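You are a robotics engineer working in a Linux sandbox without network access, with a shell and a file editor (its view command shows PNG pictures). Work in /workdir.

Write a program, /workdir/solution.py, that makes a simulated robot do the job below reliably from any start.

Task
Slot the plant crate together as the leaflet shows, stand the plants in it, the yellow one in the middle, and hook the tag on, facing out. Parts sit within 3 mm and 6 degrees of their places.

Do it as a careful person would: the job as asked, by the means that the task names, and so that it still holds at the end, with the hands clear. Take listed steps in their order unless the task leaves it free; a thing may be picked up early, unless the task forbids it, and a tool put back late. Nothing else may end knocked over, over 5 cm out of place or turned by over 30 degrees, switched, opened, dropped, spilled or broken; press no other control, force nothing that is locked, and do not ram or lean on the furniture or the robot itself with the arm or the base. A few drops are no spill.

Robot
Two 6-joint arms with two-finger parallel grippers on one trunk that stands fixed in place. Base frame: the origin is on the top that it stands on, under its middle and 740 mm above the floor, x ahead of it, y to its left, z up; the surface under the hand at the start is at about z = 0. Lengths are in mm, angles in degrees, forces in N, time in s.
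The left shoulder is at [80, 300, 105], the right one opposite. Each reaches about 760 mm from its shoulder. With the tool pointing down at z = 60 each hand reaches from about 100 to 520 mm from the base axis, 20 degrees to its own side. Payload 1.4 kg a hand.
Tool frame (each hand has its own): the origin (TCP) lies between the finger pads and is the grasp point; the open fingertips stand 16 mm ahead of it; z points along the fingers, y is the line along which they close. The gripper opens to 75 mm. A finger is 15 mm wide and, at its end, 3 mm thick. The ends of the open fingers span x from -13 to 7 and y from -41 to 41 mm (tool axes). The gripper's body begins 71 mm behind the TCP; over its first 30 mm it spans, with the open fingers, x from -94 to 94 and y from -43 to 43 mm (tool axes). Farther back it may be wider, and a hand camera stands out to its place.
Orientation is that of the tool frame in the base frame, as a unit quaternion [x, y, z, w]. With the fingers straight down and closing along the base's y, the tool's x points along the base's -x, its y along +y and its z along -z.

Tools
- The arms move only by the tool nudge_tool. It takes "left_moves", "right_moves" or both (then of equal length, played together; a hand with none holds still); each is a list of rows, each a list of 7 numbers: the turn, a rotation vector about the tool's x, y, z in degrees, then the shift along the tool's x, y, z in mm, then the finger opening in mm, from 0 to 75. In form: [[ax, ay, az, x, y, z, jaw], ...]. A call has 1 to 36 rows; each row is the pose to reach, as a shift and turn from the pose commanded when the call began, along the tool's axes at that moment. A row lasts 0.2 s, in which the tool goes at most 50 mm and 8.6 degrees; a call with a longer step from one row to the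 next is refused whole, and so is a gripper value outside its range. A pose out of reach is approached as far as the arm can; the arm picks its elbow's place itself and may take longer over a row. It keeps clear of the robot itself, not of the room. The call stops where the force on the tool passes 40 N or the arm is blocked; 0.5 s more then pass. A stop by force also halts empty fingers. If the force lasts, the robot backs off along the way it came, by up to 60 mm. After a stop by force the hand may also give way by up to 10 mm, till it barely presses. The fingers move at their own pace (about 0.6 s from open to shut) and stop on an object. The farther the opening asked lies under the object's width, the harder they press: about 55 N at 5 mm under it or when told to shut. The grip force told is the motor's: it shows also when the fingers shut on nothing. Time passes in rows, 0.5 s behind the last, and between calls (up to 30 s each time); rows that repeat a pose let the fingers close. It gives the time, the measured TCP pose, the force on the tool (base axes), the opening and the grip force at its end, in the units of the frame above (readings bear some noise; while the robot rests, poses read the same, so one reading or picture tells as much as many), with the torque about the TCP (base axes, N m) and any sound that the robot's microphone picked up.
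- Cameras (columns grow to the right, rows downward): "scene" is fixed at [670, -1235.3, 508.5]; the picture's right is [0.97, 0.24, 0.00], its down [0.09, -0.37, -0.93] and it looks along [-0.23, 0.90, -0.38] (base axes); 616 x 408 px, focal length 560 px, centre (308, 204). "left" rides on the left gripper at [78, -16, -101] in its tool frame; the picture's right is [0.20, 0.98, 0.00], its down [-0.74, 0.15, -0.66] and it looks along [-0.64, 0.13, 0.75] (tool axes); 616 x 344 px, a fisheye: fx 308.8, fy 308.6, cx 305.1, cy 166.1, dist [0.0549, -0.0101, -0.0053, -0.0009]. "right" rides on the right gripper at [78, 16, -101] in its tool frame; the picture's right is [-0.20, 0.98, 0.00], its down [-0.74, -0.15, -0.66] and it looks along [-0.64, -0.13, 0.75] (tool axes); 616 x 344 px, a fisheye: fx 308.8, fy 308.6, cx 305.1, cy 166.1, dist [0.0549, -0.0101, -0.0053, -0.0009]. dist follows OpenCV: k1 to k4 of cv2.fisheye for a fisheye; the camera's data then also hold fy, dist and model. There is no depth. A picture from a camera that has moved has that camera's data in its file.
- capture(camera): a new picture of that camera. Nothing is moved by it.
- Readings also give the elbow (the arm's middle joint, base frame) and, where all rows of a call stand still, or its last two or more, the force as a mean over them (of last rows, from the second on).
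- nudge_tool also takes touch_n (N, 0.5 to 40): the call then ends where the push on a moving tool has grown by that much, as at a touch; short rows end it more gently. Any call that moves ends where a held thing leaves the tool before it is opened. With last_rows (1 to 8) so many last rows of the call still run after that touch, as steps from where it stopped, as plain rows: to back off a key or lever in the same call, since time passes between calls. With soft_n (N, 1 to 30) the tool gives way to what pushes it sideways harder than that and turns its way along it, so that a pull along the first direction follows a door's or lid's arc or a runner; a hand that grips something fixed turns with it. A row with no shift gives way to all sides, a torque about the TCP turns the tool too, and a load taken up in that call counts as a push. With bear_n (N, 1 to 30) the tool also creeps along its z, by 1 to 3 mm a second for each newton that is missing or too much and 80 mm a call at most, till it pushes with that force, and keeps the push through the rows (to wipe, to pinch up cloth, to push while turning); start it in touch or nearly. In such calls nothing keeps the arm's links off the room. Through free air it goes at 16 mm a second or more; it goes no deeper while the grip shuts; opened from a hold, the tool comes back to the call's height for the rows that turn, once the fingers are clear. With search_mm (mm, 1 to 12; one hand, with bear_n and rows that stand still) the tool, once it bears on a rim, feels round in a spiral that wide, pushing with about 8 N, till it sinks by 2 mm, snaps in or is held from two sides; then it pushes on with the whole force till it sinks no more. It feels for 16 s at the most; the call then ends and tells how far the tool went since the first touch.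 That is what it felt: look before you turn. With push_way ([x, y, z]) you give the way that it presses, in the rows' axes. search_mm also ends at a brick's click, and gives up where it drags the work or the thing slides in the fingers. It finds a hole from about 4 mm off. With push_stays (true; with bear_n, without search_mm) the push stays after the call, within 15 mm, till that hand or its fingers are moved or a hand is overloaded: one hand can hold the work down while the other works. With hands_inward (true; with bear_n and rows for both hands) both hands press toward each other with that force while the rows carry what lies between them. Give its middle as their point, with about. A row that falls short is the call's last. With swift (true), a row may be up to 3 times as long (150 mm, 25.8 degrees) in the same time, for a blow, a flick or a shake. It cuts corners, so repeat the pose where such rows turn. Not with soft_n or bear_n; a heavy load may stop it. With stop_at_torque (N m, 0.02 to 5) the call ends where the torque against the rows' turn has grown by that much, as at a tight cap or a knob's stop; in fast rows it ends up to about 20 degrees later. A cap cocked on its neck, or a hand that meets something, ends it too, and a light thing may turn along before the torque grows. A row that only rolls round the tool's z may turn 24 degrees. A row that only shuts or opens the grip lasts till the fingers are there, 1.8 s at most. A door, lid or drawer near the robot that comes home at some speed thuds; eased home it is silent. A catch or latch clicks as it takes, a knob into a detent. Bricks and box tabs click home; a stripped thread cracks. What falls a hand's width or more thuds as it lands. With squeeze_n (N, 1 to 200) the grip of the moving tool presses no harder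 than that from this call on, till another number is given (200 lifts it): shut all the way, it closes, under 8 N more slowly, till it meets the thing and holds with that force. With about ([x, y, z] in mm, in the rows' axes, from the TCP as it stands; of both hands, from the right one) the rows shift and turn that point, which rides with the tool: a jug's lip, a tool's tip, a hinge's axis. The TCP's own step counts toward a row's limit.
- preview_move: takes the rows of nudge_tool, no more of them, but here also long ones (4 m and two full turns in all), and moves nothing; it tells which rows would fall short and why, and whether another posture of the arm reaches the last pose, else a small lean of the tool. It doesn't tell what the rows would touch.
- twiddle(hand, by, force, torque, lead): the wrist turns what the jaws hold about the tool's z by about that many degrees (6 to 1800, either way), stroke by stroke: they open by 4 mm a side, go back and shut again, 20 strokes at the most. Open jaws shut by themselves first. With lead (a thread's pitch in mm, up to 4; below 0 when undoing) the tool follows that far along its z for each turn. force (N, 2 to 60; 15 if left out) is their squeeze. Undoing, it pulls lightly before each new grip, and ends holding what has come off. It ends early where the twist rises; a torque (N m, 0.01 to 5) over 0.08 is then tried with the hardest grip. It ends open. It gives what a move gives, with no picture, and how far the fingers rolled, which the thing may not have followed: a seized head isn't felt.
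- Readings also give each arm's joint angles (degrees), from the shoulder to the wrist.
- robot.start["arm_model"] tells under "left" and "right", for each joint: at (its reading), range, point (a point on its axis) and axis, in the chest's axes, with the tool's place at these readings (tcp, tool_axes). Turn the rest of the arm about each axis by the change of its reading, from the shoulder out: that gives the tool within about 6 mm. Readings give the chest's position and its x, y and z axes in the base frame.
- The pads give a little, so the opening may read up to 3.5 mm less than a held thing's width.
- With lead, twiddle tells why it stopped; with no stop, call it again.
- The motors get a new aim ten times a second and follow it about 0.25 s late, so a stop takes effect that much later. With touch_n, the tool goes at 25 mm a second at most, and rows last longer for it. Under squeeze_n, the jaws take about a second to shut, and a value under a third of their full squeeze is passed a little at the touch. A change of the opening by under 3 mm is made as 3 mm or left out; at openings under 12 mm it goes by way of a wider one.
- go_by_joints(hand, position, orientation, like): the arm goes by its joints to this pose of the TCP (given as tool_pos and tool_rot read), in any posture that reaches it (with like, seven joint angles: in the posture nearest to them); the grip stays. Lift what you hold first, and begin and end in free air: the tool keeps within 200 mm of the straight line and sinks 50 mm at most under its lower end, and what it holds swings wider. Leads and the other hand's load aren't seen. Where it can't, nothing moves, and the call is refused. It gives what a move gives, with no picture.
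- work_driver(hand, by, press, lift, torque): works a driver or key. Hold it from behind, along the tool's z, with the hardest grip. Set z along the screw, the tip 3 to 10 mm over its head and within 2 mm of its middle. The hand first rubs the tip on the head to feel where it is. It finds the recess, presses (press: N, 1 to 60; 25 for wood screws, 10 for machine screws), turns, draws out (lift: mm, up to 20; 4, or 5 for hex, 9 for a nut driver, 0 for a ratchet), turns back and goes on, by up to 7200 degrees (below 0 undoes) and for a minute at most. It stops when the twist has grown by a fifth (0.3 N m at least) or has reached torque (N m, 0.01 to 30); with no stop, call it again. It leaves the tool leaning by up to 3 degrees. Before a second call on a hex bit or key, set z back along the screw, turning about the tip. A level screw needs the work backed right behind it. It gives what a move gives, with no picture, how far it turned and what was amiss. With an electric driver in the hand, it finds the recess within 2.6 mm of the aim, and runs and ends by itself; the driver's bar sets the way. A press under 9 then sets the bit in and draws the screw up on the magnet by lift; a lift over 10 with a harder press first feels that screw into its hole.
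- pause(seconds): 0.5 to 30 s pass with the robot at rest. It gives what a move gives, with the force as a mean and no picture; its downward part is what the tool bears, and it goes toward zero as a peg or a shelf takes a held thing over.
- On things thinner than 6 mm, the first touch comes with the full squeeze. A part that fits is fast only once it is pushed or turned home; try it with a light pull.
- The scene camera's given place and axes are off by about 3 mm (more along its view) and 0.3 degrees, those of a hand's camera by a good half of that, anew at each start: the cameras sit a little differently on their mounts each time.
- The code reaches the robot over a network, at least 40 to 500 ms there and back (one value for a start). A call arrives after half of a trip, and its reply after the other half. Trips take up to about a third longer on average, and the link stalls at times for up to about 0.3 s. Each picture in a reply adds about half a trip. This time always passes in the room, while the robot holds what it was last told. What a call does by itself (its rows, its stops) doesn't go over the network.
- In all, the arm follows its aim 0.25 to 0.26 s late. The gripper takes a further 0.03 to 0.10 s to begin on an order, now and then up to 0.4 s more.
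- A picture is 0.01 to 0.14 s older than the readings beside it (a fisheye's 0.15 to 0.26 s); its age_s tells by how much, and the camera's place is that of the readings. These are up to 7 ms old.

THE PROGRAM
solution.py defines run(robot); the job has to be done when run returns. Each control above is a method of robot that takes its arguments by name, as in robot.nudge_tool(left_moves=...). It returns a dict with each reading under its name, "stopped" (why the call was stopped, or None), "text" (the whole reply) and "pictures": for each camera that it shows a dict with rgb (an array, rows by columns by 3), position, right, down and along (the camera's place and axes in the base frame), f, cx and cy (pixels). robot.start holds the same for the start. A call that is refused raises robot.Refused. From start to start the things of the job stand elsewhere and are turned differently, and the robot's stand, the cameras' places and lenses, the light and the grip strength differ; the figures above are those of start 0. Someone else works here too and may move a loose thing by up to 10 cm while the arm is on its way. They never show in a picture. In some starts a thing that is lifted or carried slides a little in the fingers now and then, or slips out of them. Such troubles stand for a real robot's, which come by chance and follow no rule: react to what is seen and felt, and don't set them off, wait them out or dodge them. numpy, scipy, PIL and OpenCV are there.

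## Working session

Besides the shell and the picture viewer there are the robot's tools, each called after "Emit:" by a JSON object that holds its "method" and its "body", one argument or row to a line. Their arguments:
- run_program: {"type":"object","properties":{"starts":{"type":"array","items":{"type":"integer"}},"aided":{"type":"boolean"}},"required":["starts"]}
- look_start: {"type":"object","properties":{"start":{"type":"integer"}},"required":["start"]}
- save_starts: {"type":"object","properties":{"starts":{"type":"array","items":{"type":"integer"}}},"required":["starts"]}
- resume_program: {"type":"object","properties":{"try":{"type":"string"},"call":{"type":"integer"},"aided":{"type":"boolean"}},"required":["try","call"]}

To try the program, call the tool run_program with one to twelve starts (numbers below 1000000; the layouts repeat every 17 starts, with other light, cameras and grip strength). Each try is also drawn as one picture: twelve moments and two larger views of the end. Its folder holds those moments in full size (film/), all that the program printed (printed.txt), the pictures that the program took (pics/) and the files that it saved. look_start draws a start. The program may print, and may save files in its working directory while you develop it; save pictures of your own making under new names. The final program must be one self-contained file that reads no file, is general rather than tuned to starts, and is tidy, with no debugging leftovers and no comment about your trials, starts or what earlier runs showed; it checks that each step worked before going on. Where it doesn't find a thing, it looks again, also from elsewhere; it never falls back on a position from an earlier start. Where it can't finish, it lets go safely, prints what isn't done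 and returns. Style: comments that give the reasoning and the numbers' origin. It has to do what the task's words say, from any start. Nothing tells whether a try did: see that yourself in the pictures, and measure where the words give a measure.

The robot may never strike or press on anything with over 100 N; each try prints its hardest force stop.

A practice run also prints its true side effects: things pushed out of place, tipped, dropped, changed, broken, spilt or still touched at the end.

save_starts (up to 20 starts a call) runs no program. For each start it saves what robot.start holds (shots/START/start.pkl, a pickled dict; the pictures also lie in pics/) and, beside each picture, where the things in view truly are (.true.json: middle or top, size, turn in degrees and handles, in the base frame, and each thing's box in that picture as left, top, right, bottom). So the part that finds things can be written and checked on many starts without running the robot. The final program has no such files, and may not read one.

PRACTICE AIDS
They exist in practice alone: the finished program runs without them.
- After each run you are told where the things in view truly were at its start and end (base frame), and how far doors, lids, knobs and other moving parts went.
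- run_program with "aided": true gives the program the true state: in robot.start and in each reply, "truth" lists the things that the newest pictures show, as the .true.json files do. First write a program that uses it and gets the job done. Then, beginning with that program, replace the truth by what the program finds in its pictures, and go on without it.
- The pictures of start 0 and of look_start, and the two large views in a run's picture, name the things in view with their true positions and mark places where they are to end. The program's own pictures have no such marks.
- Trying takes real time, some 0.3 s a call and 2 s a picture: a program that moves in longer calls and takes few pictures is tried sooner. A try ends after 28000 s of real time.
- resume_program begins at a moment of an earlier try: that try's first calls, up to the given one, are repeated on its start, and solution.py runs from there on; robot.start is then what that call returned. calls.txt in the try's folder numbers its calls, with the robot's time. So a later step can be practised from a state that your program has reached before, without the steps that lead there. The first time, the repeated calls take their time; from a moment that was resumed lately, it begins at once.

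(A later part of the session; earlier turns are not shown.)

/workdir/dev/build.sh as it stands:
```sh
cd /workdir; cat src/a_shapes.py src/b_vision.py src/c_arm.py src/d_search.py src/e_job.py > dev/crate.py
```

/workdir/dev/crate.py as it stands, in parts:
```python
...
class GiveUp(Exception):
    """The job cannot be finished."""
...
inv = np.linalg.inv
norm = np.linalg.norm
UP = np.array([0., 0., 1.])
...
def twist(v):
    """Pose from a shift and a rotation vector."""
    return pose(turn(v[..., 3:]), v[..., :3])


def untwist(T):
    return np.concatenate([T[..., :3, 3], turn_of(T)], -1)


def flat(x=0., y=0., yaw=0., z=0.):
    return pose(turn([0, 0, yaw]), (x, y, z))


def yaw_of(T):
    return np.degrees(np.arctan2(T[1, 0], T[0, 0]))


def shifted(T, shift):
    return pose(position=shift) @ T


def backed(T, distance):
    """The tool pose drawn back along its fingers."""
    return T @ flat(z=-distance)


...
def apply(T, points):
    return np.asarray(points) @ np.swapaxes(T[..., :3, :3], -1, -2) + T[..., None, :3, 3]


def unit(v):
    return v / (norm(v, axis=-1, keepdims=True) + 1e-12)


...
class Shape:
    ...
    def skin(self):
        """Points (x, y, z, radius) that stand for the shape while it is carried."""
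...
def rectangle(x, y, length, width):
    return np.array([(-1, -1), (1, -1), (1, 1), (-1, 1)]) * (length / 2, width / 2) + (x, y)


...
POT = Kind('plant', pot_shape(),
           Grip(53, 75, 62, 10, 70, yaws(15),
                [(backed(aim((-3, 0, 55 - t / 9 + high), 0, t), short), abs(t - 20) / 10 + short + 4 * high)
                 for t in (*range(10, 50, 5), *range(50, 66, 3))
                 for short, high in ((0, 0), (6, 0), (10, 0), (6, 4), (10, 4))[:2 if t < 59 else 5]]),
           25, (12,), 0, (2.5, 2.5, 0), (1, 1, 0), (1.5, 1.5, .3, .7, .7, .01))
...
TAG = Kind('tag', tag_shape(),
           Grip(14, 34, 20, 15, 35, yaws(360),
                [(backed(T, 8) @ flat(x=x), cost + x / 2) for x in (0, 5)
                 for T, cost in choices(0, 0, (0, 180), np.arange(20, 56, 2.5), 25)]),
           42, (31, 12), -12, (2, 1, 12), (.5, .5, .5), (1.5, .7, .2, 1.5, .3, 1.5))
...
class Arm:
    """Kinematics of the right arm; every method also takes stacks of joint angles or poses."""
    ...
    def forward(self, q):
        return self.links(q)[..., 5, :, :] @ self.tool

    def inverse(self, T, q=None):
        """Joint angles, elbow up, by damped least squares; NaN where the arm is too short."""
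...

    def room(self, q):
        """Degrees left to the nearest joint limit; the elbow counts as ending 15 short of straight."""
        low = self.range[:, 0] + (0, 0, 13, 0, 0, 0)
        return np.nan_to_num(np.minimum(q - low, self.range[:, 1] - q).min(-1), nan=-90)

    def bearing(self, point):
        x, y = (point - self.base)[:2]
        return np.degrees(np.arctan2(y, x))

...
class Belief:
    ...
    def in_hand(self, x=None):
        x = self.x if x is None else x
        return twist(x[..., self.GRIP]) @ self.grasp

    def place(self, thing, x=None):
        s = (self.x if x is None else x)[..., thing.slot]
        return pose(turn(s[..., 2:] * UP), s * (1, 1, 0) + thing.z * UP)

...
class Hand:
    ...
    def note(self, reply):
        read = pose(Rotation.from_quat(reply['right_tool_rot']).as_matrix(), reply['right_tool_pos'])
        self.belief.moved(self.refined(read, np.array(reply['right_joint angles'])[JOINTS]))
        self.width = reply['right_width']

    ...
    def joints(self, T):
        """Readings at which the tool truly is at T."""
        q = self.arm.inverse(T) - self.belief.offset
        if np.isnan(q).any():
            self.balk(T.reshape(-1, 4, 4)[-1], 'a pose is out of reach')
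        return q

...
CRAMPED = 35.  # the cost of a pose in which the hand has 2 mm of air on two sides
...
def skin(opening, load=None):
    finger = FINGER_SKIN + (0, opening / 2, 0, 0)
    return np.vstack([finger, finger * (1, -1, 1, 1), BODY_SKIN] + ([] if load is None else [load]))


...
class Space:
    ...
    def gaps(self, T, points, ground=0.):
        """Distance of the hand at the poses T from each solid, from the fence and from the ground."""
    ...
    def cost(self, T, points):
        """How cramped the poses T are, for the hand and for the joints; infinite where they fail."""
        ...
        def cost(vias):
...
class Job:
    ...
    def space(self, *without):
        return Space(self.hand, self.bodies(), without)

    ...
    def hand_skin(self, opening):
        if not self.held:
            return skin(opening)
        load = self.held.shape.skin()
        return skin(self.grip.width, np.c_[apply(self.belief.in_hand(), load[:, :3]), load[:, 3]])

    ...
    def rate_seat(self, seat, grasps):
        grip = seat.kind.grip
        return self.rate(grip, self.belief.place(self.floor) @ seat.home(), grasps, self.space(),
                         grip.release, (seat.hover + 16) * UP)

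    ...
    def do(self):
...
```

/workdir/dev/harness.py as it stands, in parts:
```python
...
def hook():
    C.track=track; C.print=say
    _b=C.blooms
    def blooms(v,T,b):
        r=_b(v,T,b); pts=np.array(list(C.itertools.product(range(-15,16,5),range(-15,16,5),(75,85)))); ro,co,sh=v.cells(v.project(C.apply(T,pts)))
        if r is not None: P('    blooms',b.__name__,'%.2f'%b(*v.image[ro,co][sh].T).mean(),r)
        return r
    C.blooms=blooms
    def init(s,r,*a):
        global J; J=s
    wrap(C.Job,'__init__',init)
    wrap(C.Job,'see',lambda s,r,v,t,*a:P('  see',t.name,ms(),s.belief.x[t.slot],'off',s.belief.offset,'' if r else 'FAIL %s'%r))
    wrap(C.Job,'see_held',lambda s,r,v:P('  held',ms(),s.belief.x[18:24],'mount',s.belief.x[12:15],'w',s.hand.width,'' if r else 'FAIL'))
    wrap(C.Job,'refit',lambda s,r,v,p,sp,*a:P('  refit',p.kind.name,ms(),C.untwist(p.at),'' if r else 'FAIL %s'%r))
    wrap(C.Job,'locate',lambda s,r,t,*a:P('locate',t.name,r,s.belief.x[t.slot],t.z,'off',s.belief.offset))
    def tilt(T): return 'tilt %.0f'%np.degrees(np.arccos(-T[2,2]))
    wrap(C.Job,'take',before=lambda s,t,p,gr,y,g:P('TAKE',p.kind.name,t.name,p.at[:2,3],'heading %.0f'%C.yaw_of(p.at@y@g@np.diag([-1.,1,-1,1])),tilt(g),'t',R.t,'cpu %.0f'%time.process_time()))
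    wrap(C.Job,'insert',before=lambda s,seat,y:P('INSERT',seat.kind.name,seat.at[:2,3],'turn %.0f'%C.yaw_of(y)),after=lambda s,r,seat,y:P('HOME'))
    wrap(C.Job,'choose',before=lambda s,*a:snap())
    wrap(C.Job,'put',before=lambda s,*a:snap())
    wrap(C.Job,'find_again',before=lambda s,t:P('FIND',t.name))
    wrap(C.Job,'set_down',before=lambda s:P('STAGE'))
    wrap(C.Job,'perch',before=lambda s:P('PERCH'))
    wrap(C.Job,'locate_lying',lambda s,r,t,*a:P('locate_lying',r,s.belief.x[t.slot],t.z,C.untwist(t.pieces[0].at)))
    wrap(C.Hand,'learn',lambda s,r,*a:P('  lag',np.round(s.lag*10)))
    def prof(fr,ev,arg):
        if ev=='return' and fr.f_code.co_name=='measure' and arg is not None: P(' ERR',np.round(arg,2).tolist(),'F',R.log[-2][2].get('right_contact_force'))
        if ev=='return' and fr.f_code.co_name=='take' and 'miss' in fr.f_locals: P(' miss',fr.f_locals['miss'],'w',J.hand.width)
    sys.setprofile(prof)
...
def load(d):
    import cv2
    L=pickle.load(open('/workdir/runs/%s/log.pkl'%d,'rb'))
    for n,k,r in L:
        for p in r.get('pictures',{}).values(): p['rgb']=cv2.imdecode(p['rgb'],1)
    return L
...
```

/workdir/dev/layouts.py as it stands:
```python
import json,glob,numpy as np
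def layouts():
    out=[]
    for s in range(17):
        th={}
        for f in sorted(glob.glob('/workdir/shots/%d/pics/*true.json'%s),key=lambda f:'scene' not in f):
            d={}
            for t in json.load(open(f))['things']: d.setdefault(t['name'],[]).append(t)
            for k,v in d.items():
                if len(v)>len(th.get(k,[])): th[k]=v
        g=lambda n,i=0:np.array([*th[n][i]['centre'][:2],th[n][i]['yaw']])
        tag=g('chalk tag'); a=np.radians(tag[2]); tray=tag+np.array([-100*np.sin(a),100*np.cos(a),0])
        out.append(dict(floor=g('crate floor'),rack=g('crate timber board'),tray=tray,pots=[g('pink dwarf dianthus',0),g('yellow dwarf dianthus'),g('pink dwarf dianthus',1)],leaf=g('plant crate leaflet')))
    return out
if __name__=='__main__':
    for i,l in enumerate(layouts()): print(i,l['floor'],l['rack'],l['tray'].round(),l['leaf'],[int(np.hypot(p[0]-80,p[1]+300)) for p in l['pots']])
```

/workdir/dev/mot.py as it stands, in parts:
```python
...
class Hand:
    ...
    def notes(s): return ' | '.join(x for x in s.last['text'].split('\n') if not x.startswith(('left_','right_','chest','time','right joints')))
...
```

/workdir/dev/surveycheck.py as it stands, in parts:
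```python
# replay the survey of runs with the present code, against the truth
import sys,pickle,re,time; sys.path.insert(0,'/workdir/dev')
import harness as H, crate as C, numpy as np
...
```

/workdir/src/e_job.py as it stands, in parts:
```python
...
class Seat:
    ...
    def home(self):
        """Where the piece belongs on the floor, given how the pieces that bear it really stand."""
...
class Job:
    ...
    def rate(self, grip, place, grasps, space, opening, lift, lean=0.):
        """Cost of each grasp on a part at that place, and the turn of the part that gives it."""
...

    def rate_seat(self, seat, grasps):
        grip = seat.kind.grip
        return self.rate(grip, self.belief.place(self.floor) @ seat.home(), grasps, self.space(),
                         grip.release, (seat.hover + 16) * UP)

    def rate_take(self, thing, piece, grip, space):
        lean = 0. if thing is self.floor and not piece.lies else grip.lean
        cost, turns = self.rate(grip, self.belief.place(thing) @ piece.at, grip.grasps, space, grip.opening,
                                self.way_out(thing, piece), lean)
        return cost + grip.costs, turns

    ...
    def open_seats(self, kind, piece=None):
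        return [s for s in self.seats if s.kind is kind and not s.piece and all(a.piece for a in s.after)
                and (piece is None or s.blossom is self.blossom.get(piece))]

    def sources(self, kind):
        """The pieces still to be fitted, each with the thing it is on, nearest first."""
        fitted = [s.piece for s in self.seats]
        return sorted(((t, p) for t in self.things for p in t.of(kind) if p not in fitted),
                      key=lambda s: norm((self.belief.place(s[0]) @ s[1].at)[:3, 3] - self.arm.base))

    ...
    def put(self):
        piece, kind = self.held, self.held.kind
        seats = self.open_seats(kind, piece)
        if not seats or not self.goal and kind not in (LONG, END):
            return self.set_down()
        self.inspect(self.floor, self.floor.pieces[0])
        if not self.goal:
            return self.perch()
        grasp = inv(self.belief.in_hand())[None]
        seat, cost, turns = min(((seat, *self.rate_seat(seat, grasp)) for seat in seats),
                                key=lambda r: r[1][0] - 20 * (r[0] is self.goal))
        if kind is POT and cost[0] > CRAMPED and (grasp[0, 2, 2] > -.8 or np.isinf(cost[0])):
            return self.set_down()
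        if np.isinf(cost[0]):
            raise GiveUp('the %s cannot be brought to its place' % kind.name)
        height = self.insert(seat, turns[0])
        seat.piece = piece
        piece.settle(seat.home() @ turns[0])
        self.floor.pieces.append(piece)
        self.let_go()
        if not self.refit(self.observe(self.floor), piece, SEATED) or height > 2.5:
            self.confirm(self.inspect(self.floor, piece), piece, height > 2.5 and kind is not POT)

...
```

```bash
cd /workdir; cat > dev/dry.py <<'E'
"""kinematic dry run on made-up layouts: perfect arm, perfect sight.  python3 dev/dry.py first last"""
import sys,pickle,time,traceback; sys.path.insert(0,'/workdir/dev')
import crate as C, numpy as np
from layouts import layouts
from scipy.spatial.transform import Rotation
np.set_printoptions(precision=1,suppress=True,linewidth=200)
LAY=layouts()
START=pickle.load(open('/workdir/shots/0/start.pkl','rb'))
class Fake:
    class Refused(Exception): pass
    def __init__(s):
        s.start=START; s.arm=C.Arm(START); s.q=s.arm.at.copy(); s.w=75.; s.want=None; s.worst=(99,); s.room=99; s.J=None; s.phase=''
    def reply(s,text=''):
        T=s.arm.forward(s.q); a=np.insert(s.q,2,0)
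        return {'right_tool_rot':Rotation.from_matrix(T[:3,:3]).as_quat(),'right_tool_pos':T[:3,3],'right_joint angles':a,'right_width':s.w,'stopped':None,'text':text}
    def nudge_tool(s,right_moves,**k):
        rows=np.array(right_moves); T0=s.arm.forward(s.q); Ts=T0@C.twist(np.c_[rows[:,3:6],rows[:,:3]]); J=s.J
        st=C.untwist(C.inv(np.vstack([[T0],Ts[:-1]]))@Ts)
        if C.norm(st[:,:3],axis=1).max()>50 or C.norm(st[:,3:],axis=1).max()>8.6: raise s.Refused('step')
        qs=[]
        for T in Ts:
            q=s.arm.inverse(T,s.q)
            if np.isnan(q).any() or (q<s.arm.range[:,0]).any() or (q>s.arm.range[:,1]).any(): return s.reply('out of reach')
            s.q=q; qs.append(q)
        s.w=s.want-1 if rows[-1,6]==0 else rows[-1,6]
        if s.phase=='travel':
            g=J.space().gaps(s.arm.forward(np.array(qs)+J.belief.offset),J.hand_skin(s.w))
            if g.min()<s.worst[0]: s.worst=(round(float(g.min()),1),s.kind,int(g.min(0).argmin()),bool(J.held))
        return s.reply()
def box(c,l,w): return C.apply(C.flat(*c),np.c_[C.rectangle(0,0,l,w),np.zeros(4)])[:,:2]
def apart(a,b):
    best=-1e9
    for P,Q in (a,b),(b,a):
        for i in range(4):
            n=C.unit(np.array([P[(i+1)%4,1]-P[i,1],P[i,0]-P[(i+1)%4,0]])); best=max(best,((Q-P[i])@n).min())
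    return best
def make(seed):
    r=np.random.default_rng(seed); b=LAY[seed%17]
    if seed<17: return b['floor'],b['rack'],b['tray'],b['pots'],r
    sh=np.r_[(18,58),0]*(r.random()<.25)
    rel=[(C.inv(C.flat(*b['tray']))@(*p[:2],0,1)) for p in b['pots']]
    while 1:
        f=sh+(420,-295,-44)+r.uniform(-1,1,3)*(52,52,28); k=sh+(227,-67,-46)+r.uniform(-1,1,3)*(16,20,10); t=sh+(659,-496,-41)+r.uniform(-1,1,3)*(21,24,23)
        F,K,T=box(f,252,118),box(k,240,300),box(t,240,300); pots=[C.flat(*t)@p for p in rel]
        if min(apart(F,K),apart(F,T))>8 and max(np.hypot(p[0]-80,p[1]+300) for p in pots)<690: return f,k,t,pots,r
def dry(seed,trouble=None):
    f,k,t,pots,r=make(seed); R=Fake(); J=R.J=C.Job(R); B=J.belief; notes=[]; costs=[]
    B.x[B.OFFSET]=r.normal(size=6)*(.2,.4,.4,1.5,1.2,1.8)
    for th,p in zip(J.things,(f,k,t,*[(p[0],p[1],0) for p in pots])): B.x[th.slot]=p; th.known=True
    for th in J.plants: th.z=8.
    def see(view,thing,least=None):
        B.x[B.OFFSET]+=r.normal(size=6)*(0,.03,.03,.05,.05,.05); return True
    J.survey=lambda:None; J.hand.look=lambda:None; J.see=see; J.see_held=lambda v:True; J.refit=lambda *a:True; J.find_grooves=lambda *a:None
    take,travel,set_down,insert=J.take,J.travel,J.set_down,J.insert
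    def tk(thing,piece,grip,turned,grasp):
        R.want=grip.width; R.kind=piece.kind.name; take(thing,piece,grip,turned,grasp)
        B.x[B.GRIP]+=r.normal(size=6)*(1,0,1.5,0,1,0)+(r.random()<.15)*np.array([2,0,5,0,-2,0])
    def tv(*a):
        R.phase='travel'
        try: travel(*a)
        finally: R.phase=''
    def ins(seat,turned):
        costs.append((round(float(J.rate_seat(seat,C.inv(B.in_hand())[None])[0][0])),seat.kind.name)); return insert(seat,turned)
    J.take,J.travel,J.insert=tk,tv,ins; R.kind=''; J.set_down=lambda:(notes.append('stage'),set_down())
    C.print=lambda *a:notes.append(' '.join(map(str,a[1:]))+'@'+R.kind)
    if trouble: trouble(J,R,r,notes)
    t0=time.process_time()
    try: J.do(); res='ok'
    except (C.GiveUp,C.Retry) as why: res='FAIL %s'%why
    except Exception: res='CRASH '+traceback.format_exc()
    print(seed,res,'floor',np.round(f),'worst travel',R.worst,'put',max(costs,default=None),list(dict.fromkeys(notes)),len(notes),'cpu %.0f'%(time.process_time()-t0),flush=True)
    return J
if __name__=='__main__':
    for s in range(int(sys.argv[1]),int(sys.argv[2])): dry(s)
E
export OMP_NUM_THREADS=1 OPENBLAS_NUM_THREADS=1; timeout 500 python3 dev/dry.py 0 4 & timeout 500 python3 dev/dry.py 4 8; wait
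```

```text
0 FAIL the post cannot be brought to its place floor [ 467. -282.  -39.] worst travel (15.9, 'post', 12, False) put (1, 'post') [] 0 cpu 3
4 ok floor [ 465. -197.  -43.] worst travel (12.9, 'plant', 18, True) put (21, 'plant') [] 0 cpu 27
1 ok floor [ 445. -216.  -47.] worst travel (14.3, 'plant', 18, True) put (12, 'tag') ['stage'] 1 cpu 24
2 ok floor [ 374. -328.  -28.] worst travel (12.7, 'plant', 18, True) put (22, 'plant') [] 0 cpu 18
5 ok floor [ 409. -272.  -59.] worst travel (11.7, 'plant', 18, True) put (27, 'tag') [] 0 cpu 25
3 ok floor [ 451. -292.  -34.] worst travel (12.8, 'plant', 18, True) put (19, 'plant') [] 0 cpu 21
6 ok floor [ 422. -243.  -17.] worst travel (12.7, 'plant', 18, True) put (19, 'plant') [] 0 cpu 20
7 ok floor [ 465. -273.  -54.] worst travel (12.9, 'plant', 18, True) put (19, 'plant') [] 0 cpu 16
```

```bash
cd /workdir; export OMP_NUM_THREADS=1 OPENBLAS_NUM_THREADS=1; (timeout 560 python3 dev/dry.py 8 32 > /tmp/d1.txt 2>&1 &) ; cat > /tmp/t9.py <<'E'
import sys; sys.path.insert(0,'dev')
import dry, crate as C, numpy as np
_c=C.Job.choose
def choose(s,kind):
    for t,p in s.sources(kind): print('take',p.at[:2,3],s.rate_take(t,p,kind.grip,s.space(p))[0].reshape(4,-1).round(),sep='\n')
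    for seat in s.open_seats(kind): print('put',seat.at[:2,3],s.rate_seat(seat,kind.grip.grasps)[0].reshape(4,-1).round(),sep='\n')
    r=_c(s,kind); print('->',r[1].at[:2,3],C.yaw_of(r[4]@np.diag([-1.,1,-1,1])),np.degrees(np.arccos(-r[4][2,2])),r[5].at[:2,3]); return r
n=[0]
def ch(s,k):
    n[0]+=1
    return (choose if n[0]==2 else _c)(s,k)
C.Job.choose=ch
J=dry.dry(0); print(J.belief.offset,J.belief.x[18:24])
E
python3 /tmp/t9.py
```

```text
take
[  78. -110.]
[[ 1.  1.  0.  1.  2.  3.  9. inf inf]
 [19. inf inf inf inf inf inf inf inf]
 [ 2.  2.  4. 44. inf inf inf inf inf]
 [inf inf inf inf inf inf inf inf inf]]
take
[ -26. -110.]
[[ 6.  5.  6. 12. 53. inf inf inf inf]
 [ 1.  0.  0.  1.  1.  2.  3. 10. 57.]
 [inf inf inf inf inf inf inf inf inf]
 [ 2.  2.  9. 76. inf inf inf inf inf]]
take
[ -78. -110.]
[[88. inf inf inf inf inf inf inf inf]
 [ 6.  5.  5.  5.  6.  6.  7.  7.  8.]
 [ 1.  0.  0.  0.  1.  2.  6. inf inf]
 [inf inf inf inf inf inf inf inf inf]]
put
[112.  45.]
[[inf inf inf inf inf inf inf inf inf]
 [inf inf inf inf inf inf inf inf inf]
 [inf inf inf inf  0.  0.  0.  0.  0.]
 [inf inf inf inf inf  1.  0.  0.  0.]]
put
[-112.   45.]
[[inf inf inf inf inf inf inf inf inf]
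 [ 0.  0.  0.  0.  0.  0.  0.  0. 37.]
 [ 0.  0.  0.  0.  0.  0.  0.  0.  0.]
 [inf inf inf inf inf inf inf inf inf]]
put
[-112.  -45.]
[[ 0.  0.  0.  0.  0.  0.  0.  0.  6.]
 [ 0.  0.  0.  0.  0.  0.  0.  0.  0.]
 [inf inf inf inf inf inf inf inf inf]
 [inf inf inf inf inf inf inf inf inf]]
-> [  78. -110.] 0.0 15.000000000000018 [-112.  -45.]
0 FAIL the post cannot be brought to its place floor [ 467. -282.  -39.] worst travel (15.9, 'post', 12, False) put (1, 'post') [] 0 cpu 4
[ 0.  -0.1 -0.   0.5 -0.6  0.9] [ 1.4  0.   6.1  0.  -2.5  0. ]
```

```bash
cd /workdir; export OMP_NUM_THREADS=1 OPENBLAS_NUM_THREADS=1; cat > /tmp/t9.py <<'E'
import sys; sys.path.insert(0,'dev')
import dry, crate as C, numpy as np
J=dry.dry(0); print(J.belief.offset,J.belief.x[18:24],[ (s.at[:2,3],bool(s.piece)) for s in J.seats[:4]], J.goal.at[:2,3])
g=C.inv(J.belief.in_hand()); print(C.yaw_of(g@np.diag([-1.,1,-1,1])),np.degrees(np.arccos(-g[2,2])))
sp=J.space(); T=J.belief.place(J.floor)@J.goal.home()@g
for X in T,C.backed(T,45),C.shifted(T,34*C.UP): print(J.arm.inverse(X),sp.gaps(X,C.skin(38)).min())
E
python3 /tmp/t9.py; cat /tmp/d1.txt
```

```text
0 FAIL the post cannot be brought to its place floor [ 467. -282.  -39.] worst travel (15.9, 'post', 12, False) put (1, 'post') [] 0 cpu 2
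[ 0.  -0.1 -0.   0.5 -0.6  0.9] [ 1.4  0.   6.1  0.  -2.5  0. ] [(array([112.,  45.]), False), (array([112., -45.]), True), (array([-112.,   45.]), True), (array([-112.,  -45.]), True)] [112.  45.]
180.0 22.499768302119353
[ -0.3  54.2  37.7  70.1 103.9  36.5] 33.36051559448242
[  1.   53.9  28.5  80.  104.2  37.8] 59.9273666456974
[nan nan nan nan nan nan] 57.43137970988948
```

```bash
cd /workdir; cat /tmp/d1.txt | cut -c1-220; cat > /tmp/e1.py <<'E'
import sys; sys.path.insert(0,'dev'); from ed import *
cut('c_arm','    def room(self, q):','    def bearing(self','''    def room(self, q):
        """Degrees left to the nearest joint limit; for the elbow, each 2 mm left to stretch count as one."""
        stretch = q[..., 2] * np.abs(q[..., 2]) / 100 - 2
        limits = np.minimum(q - self.range[:, 0], self.range[:, 1] - q).min(-1)
        return np.nan_to_num(np.minimum(limits, stretch), nan=-90)

''')
cut('e_job','    def rate_seat(','    def rate_take(','''    def rate_seat(self, seat, grasps, spare=8.):
        """The spare height is for the part sliding down in the fingers."""
        grip = seat.kind.grip
        return self.rate(grip, self.belief.place(self.floor) @ seat.home(), grasps, self.space(),
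                         grip.release, (seat.hover + 14 + spare) * UP)

''')
sub('e_job','(seat, *self.rate_seat(seat, grasp)) for seat in seats','(seat, *self.rate_seat(seat, grasp, 0)) for seat in seats')
cut('e_job','        if kind is POT and cost[0] > CRAMPED','        height = self.insert(','''        if np.isinf(cost[0]) and kind is TAG:  # it would not stand to be taken anew
            raise GiveUp('the tag cannot be brought to its place')
        if np.isinf(cost[0]) or kind is POT and cost[0] > CRAMPED and grasp[0, 2, 2] > -.8:
            return self.set_down()
''')
E
python3 /tmp/e1.py; sh dev/build.sh; export OMP_NUM_THREADS=1 OPENBLAS_NUM_THREADS=1; pkill -f dry.py; timeout 570 python3 dev/dry.py 0 22 > /tmp/d1.txt 2>&1 & timeout 570 python3 dev/dry.py 22 44 > /tmp/d2.txt 2>&1; wait; cat /tmp/d1.txt /tmp/d2.txt | cut -c1-220
```

```text
8 ok floor [ 401. -331.  -51.] worst travel (12.9, 'plant', 18, True) put (37, 'tag') [] 0 cpu 20
9 ok floor [ 405. -281.  -36.] worst travel (12.0, 'plant', 18, True) put (21, 'plant') [] 0 cpu 21
0 ok floor [ 467. -282.  -39.] worst travel (11.7, 'plant', 10, True) put (17, 'tag') ['stage'] 1 cpu 19
1 ok floor [ 445. -216.  -47.] worst travel (14.3, 'plant', 18, True) put (12, 'tag') ['stage'] 1 cpu 17
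2 ok floor [ 374. -328.  -28.] worst travel (10.7, 'end slat', 1, True) put (23, 'plant') [] 0 cpu 14
3 ok floor [ 451. -292.  -34.] worst travel (12.7, 'post', 0, False) put (19, 'plant') [] 0 cpu 17
4 ok floor [ 465. -197.  -43.] worst travel (12.9, 'plant', 18, True) put (21, 'plant') [] 0 cpu 16
5 ok floor [ 409. -272.  -59.] worst travel (13.0, 'plant', 18, True) put (27, 'tag') [] 0 cpu 15
6 ok floor [ 422. -243.  -17.] worst travel (12.7, 'plant', 18, True) put (19, 'plant') [] 0 cpu 16
7 ok floor [ 465. -273.  -54.] worst travel (12.3, 'plant', 18, True) put (16, 'tag') [] 0 cpu 15
8 ok floor [ 401. -331.  -51.] worst travel (11.7, 'plant', 18, True) put (37, 'tag') [] 0 cpu 14
9 ok floor [ 405. -281.  -36.] worst travel (12.2, 'plant', 19, True) put (21, 'plant') [] 0 cpu 16
10 ok floor [ 416. -321.  -48.] worst travel (10.8, 'plant', 18, True) put (28, 'tag') [] 0 cpu 15
11 ok floor [ 375. -339.  -54.] worst travel (10.2, 'plant', 18, True) put (55, 'tag') [] 0 cpu 15
12 ok floor [ 384. -322.  -62.] worst travel (13.0, 'plant', 18, True) put (18, 'plant') [] 0 cpu 14
13 ok floor [ 407. -230.  -45.] worst travel (12.5, 'tag', 20, False) put (44, 'tag') [] 0 cpu 17
14 ok floor [ 438. -296.  -62.] worst travel (13.0, 'plant', 18, True) put (26, 'plant') [] 0 cpu 15
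15 ok floor [ 418. -333.  -47.] worst travel (12.8, 'plant', 18, True) put (38, 'tag') [] 0 cpu 17
16 ok floor [ 407. -301.  -45.] worst travel (12.8, 'plant', 18, True) put (20, 'plant') [] 0 cpu 16
17 ok floor [ 385. -289.  -51.] worst travel (11.4, 'plant', 18, True) put (47, 'tag') [] 0 cpu 15
18 ok floor [ 443. -318.  -67.] worst travel (12.7, 'tag', 20, False) put (56, 'tag') [] 0 cpu 14
19 ok floor [ 465. -302.  -49.] worst travel (11.0, 'plant', 18, True) put (22, 'plant') [] 0 cpu 17
20 ok floor [ 416. -334.  -43.] worst travel (10.6, 'plant', 19, True) put (19, 'plant') [] 0 cpu 16
21 FAIL no grasp takes a long slat to its place floor [ 431. -273.  -67.] worst travel (14.3, 'long slat', 13, False) put (5, 'long slat') [] 0 cpu 3
22 ok floor [ 431. -342.  -45.] worst travel (12.8, 'plant', 18, True) put (36, 'tag') [] 0 cpu 17
23 ok floor [ 411. -311.  -68.] worst travel (13.0, 'plant', 19, True) put (22, 'plant') [] 0 cpu 14
24 ok floor [ 410. -287.  -44.] worst travel (12.3, 'plant', 18, True) put (26, 'tag') [] 0 cpu 14
25 ok floor [ 386. -266.  -51.] worst travel (12.6, 'plant', 18, True) put (18, 'plant') ['stage'] 1 cpu 17
26 ok floor [ 392. -340.  -32.] worst travel (12.3, 'plant', 18, True) put (56, 'tag') [] 0 cpu 17
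27 ok floor [ 401. -334.  -54.] worst travel (12.9, 'plant', 18, True) put (21, 'plant') [] 0 cpu 15
28 ok floor [ 402. -262.  -26.] worst travel (10.0, 'plant', 18, True) put (20, 'plant') [] 0 cpu 15
29 FAIL no grasp takes a long slat to its place floor [ 439. -235.  -57.] worst travel (15.9, 'post', 10, False) put (2, 'long slat') [] 0 cpu 4
30 ok floor [ 431. -279.  -39.] worst travel (12.8, 'plant', 18, True) put (24, 'tag') [] 0 cpu 16
31 ok floor [ 456. -254.  -43.] worst travel (12.9, 'plant', 18, True) put (11, 'plant') ['stage'] 1 cpu 18
32 ok floor [ 446. -250.  -54.] worst travel (10.9, 'plant', 10, True) put (21, 'plant') [] 0 cpu 15
33 ok floor [ 427. -253.  -58.] worst travel (13.0, 'plant', 18, True) put (34, 'long slat') [] 0 cpu 14
34 ok floor [ 447. -287.  -35.] worst travel (12.4, 'plant', 18, True) put (19, 'plant') [] 0 cpu 16
35 ok floor [ 390. -339.  -33.] worst travel (12.1, 'plant', 18, True) put (18, 'plant') [] 0 cpu 15
36 ok floor [ 420. -247.  -35.] worst travel (11.1, 'plant', 18, True) put (34, 'plant') [] 0 cpu 16
37 ok floor [ 456. -274.  -58.] worst travel (13.0, 'plant', 18, True) put (29, 'tag') [] 0 cpu 14
38 ok floor [ 382. -339.  -31.] worst travel (13.8, 'tag', 20, False) put (29, 'tag') ['stage'] 1 cpu 19
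39 ok floor [ 448. -278.  -60.] worst travel (12.3, 'plant', 18, True) put (16, 'plant') [] 0 cpu 16
40 FAIL no grasp takes a long slat to its place floor [ 440. -249.  -69.] worst travel (15.6, 'long slat', 13, False) put (5, 'long slat') [] 0 cpu 3
41 FAIL no grasp takes a end slat to its place floor [ 448. -334.  -26.] worst travel (15.9, 'post', 12, False) put (1, 'end slat') [] 0 cpu 4
42 ok floor [ 414. -258.  -33.] worst travel (11.3, 'plant', 18, True) put (17, 'plant') [] 0 cpu 14
43 ok floor [ 373. -345.  -25.] worst travel (9.0, 'plant', 18, True) put (47, 'end slat') [] 0 cpu 17
```

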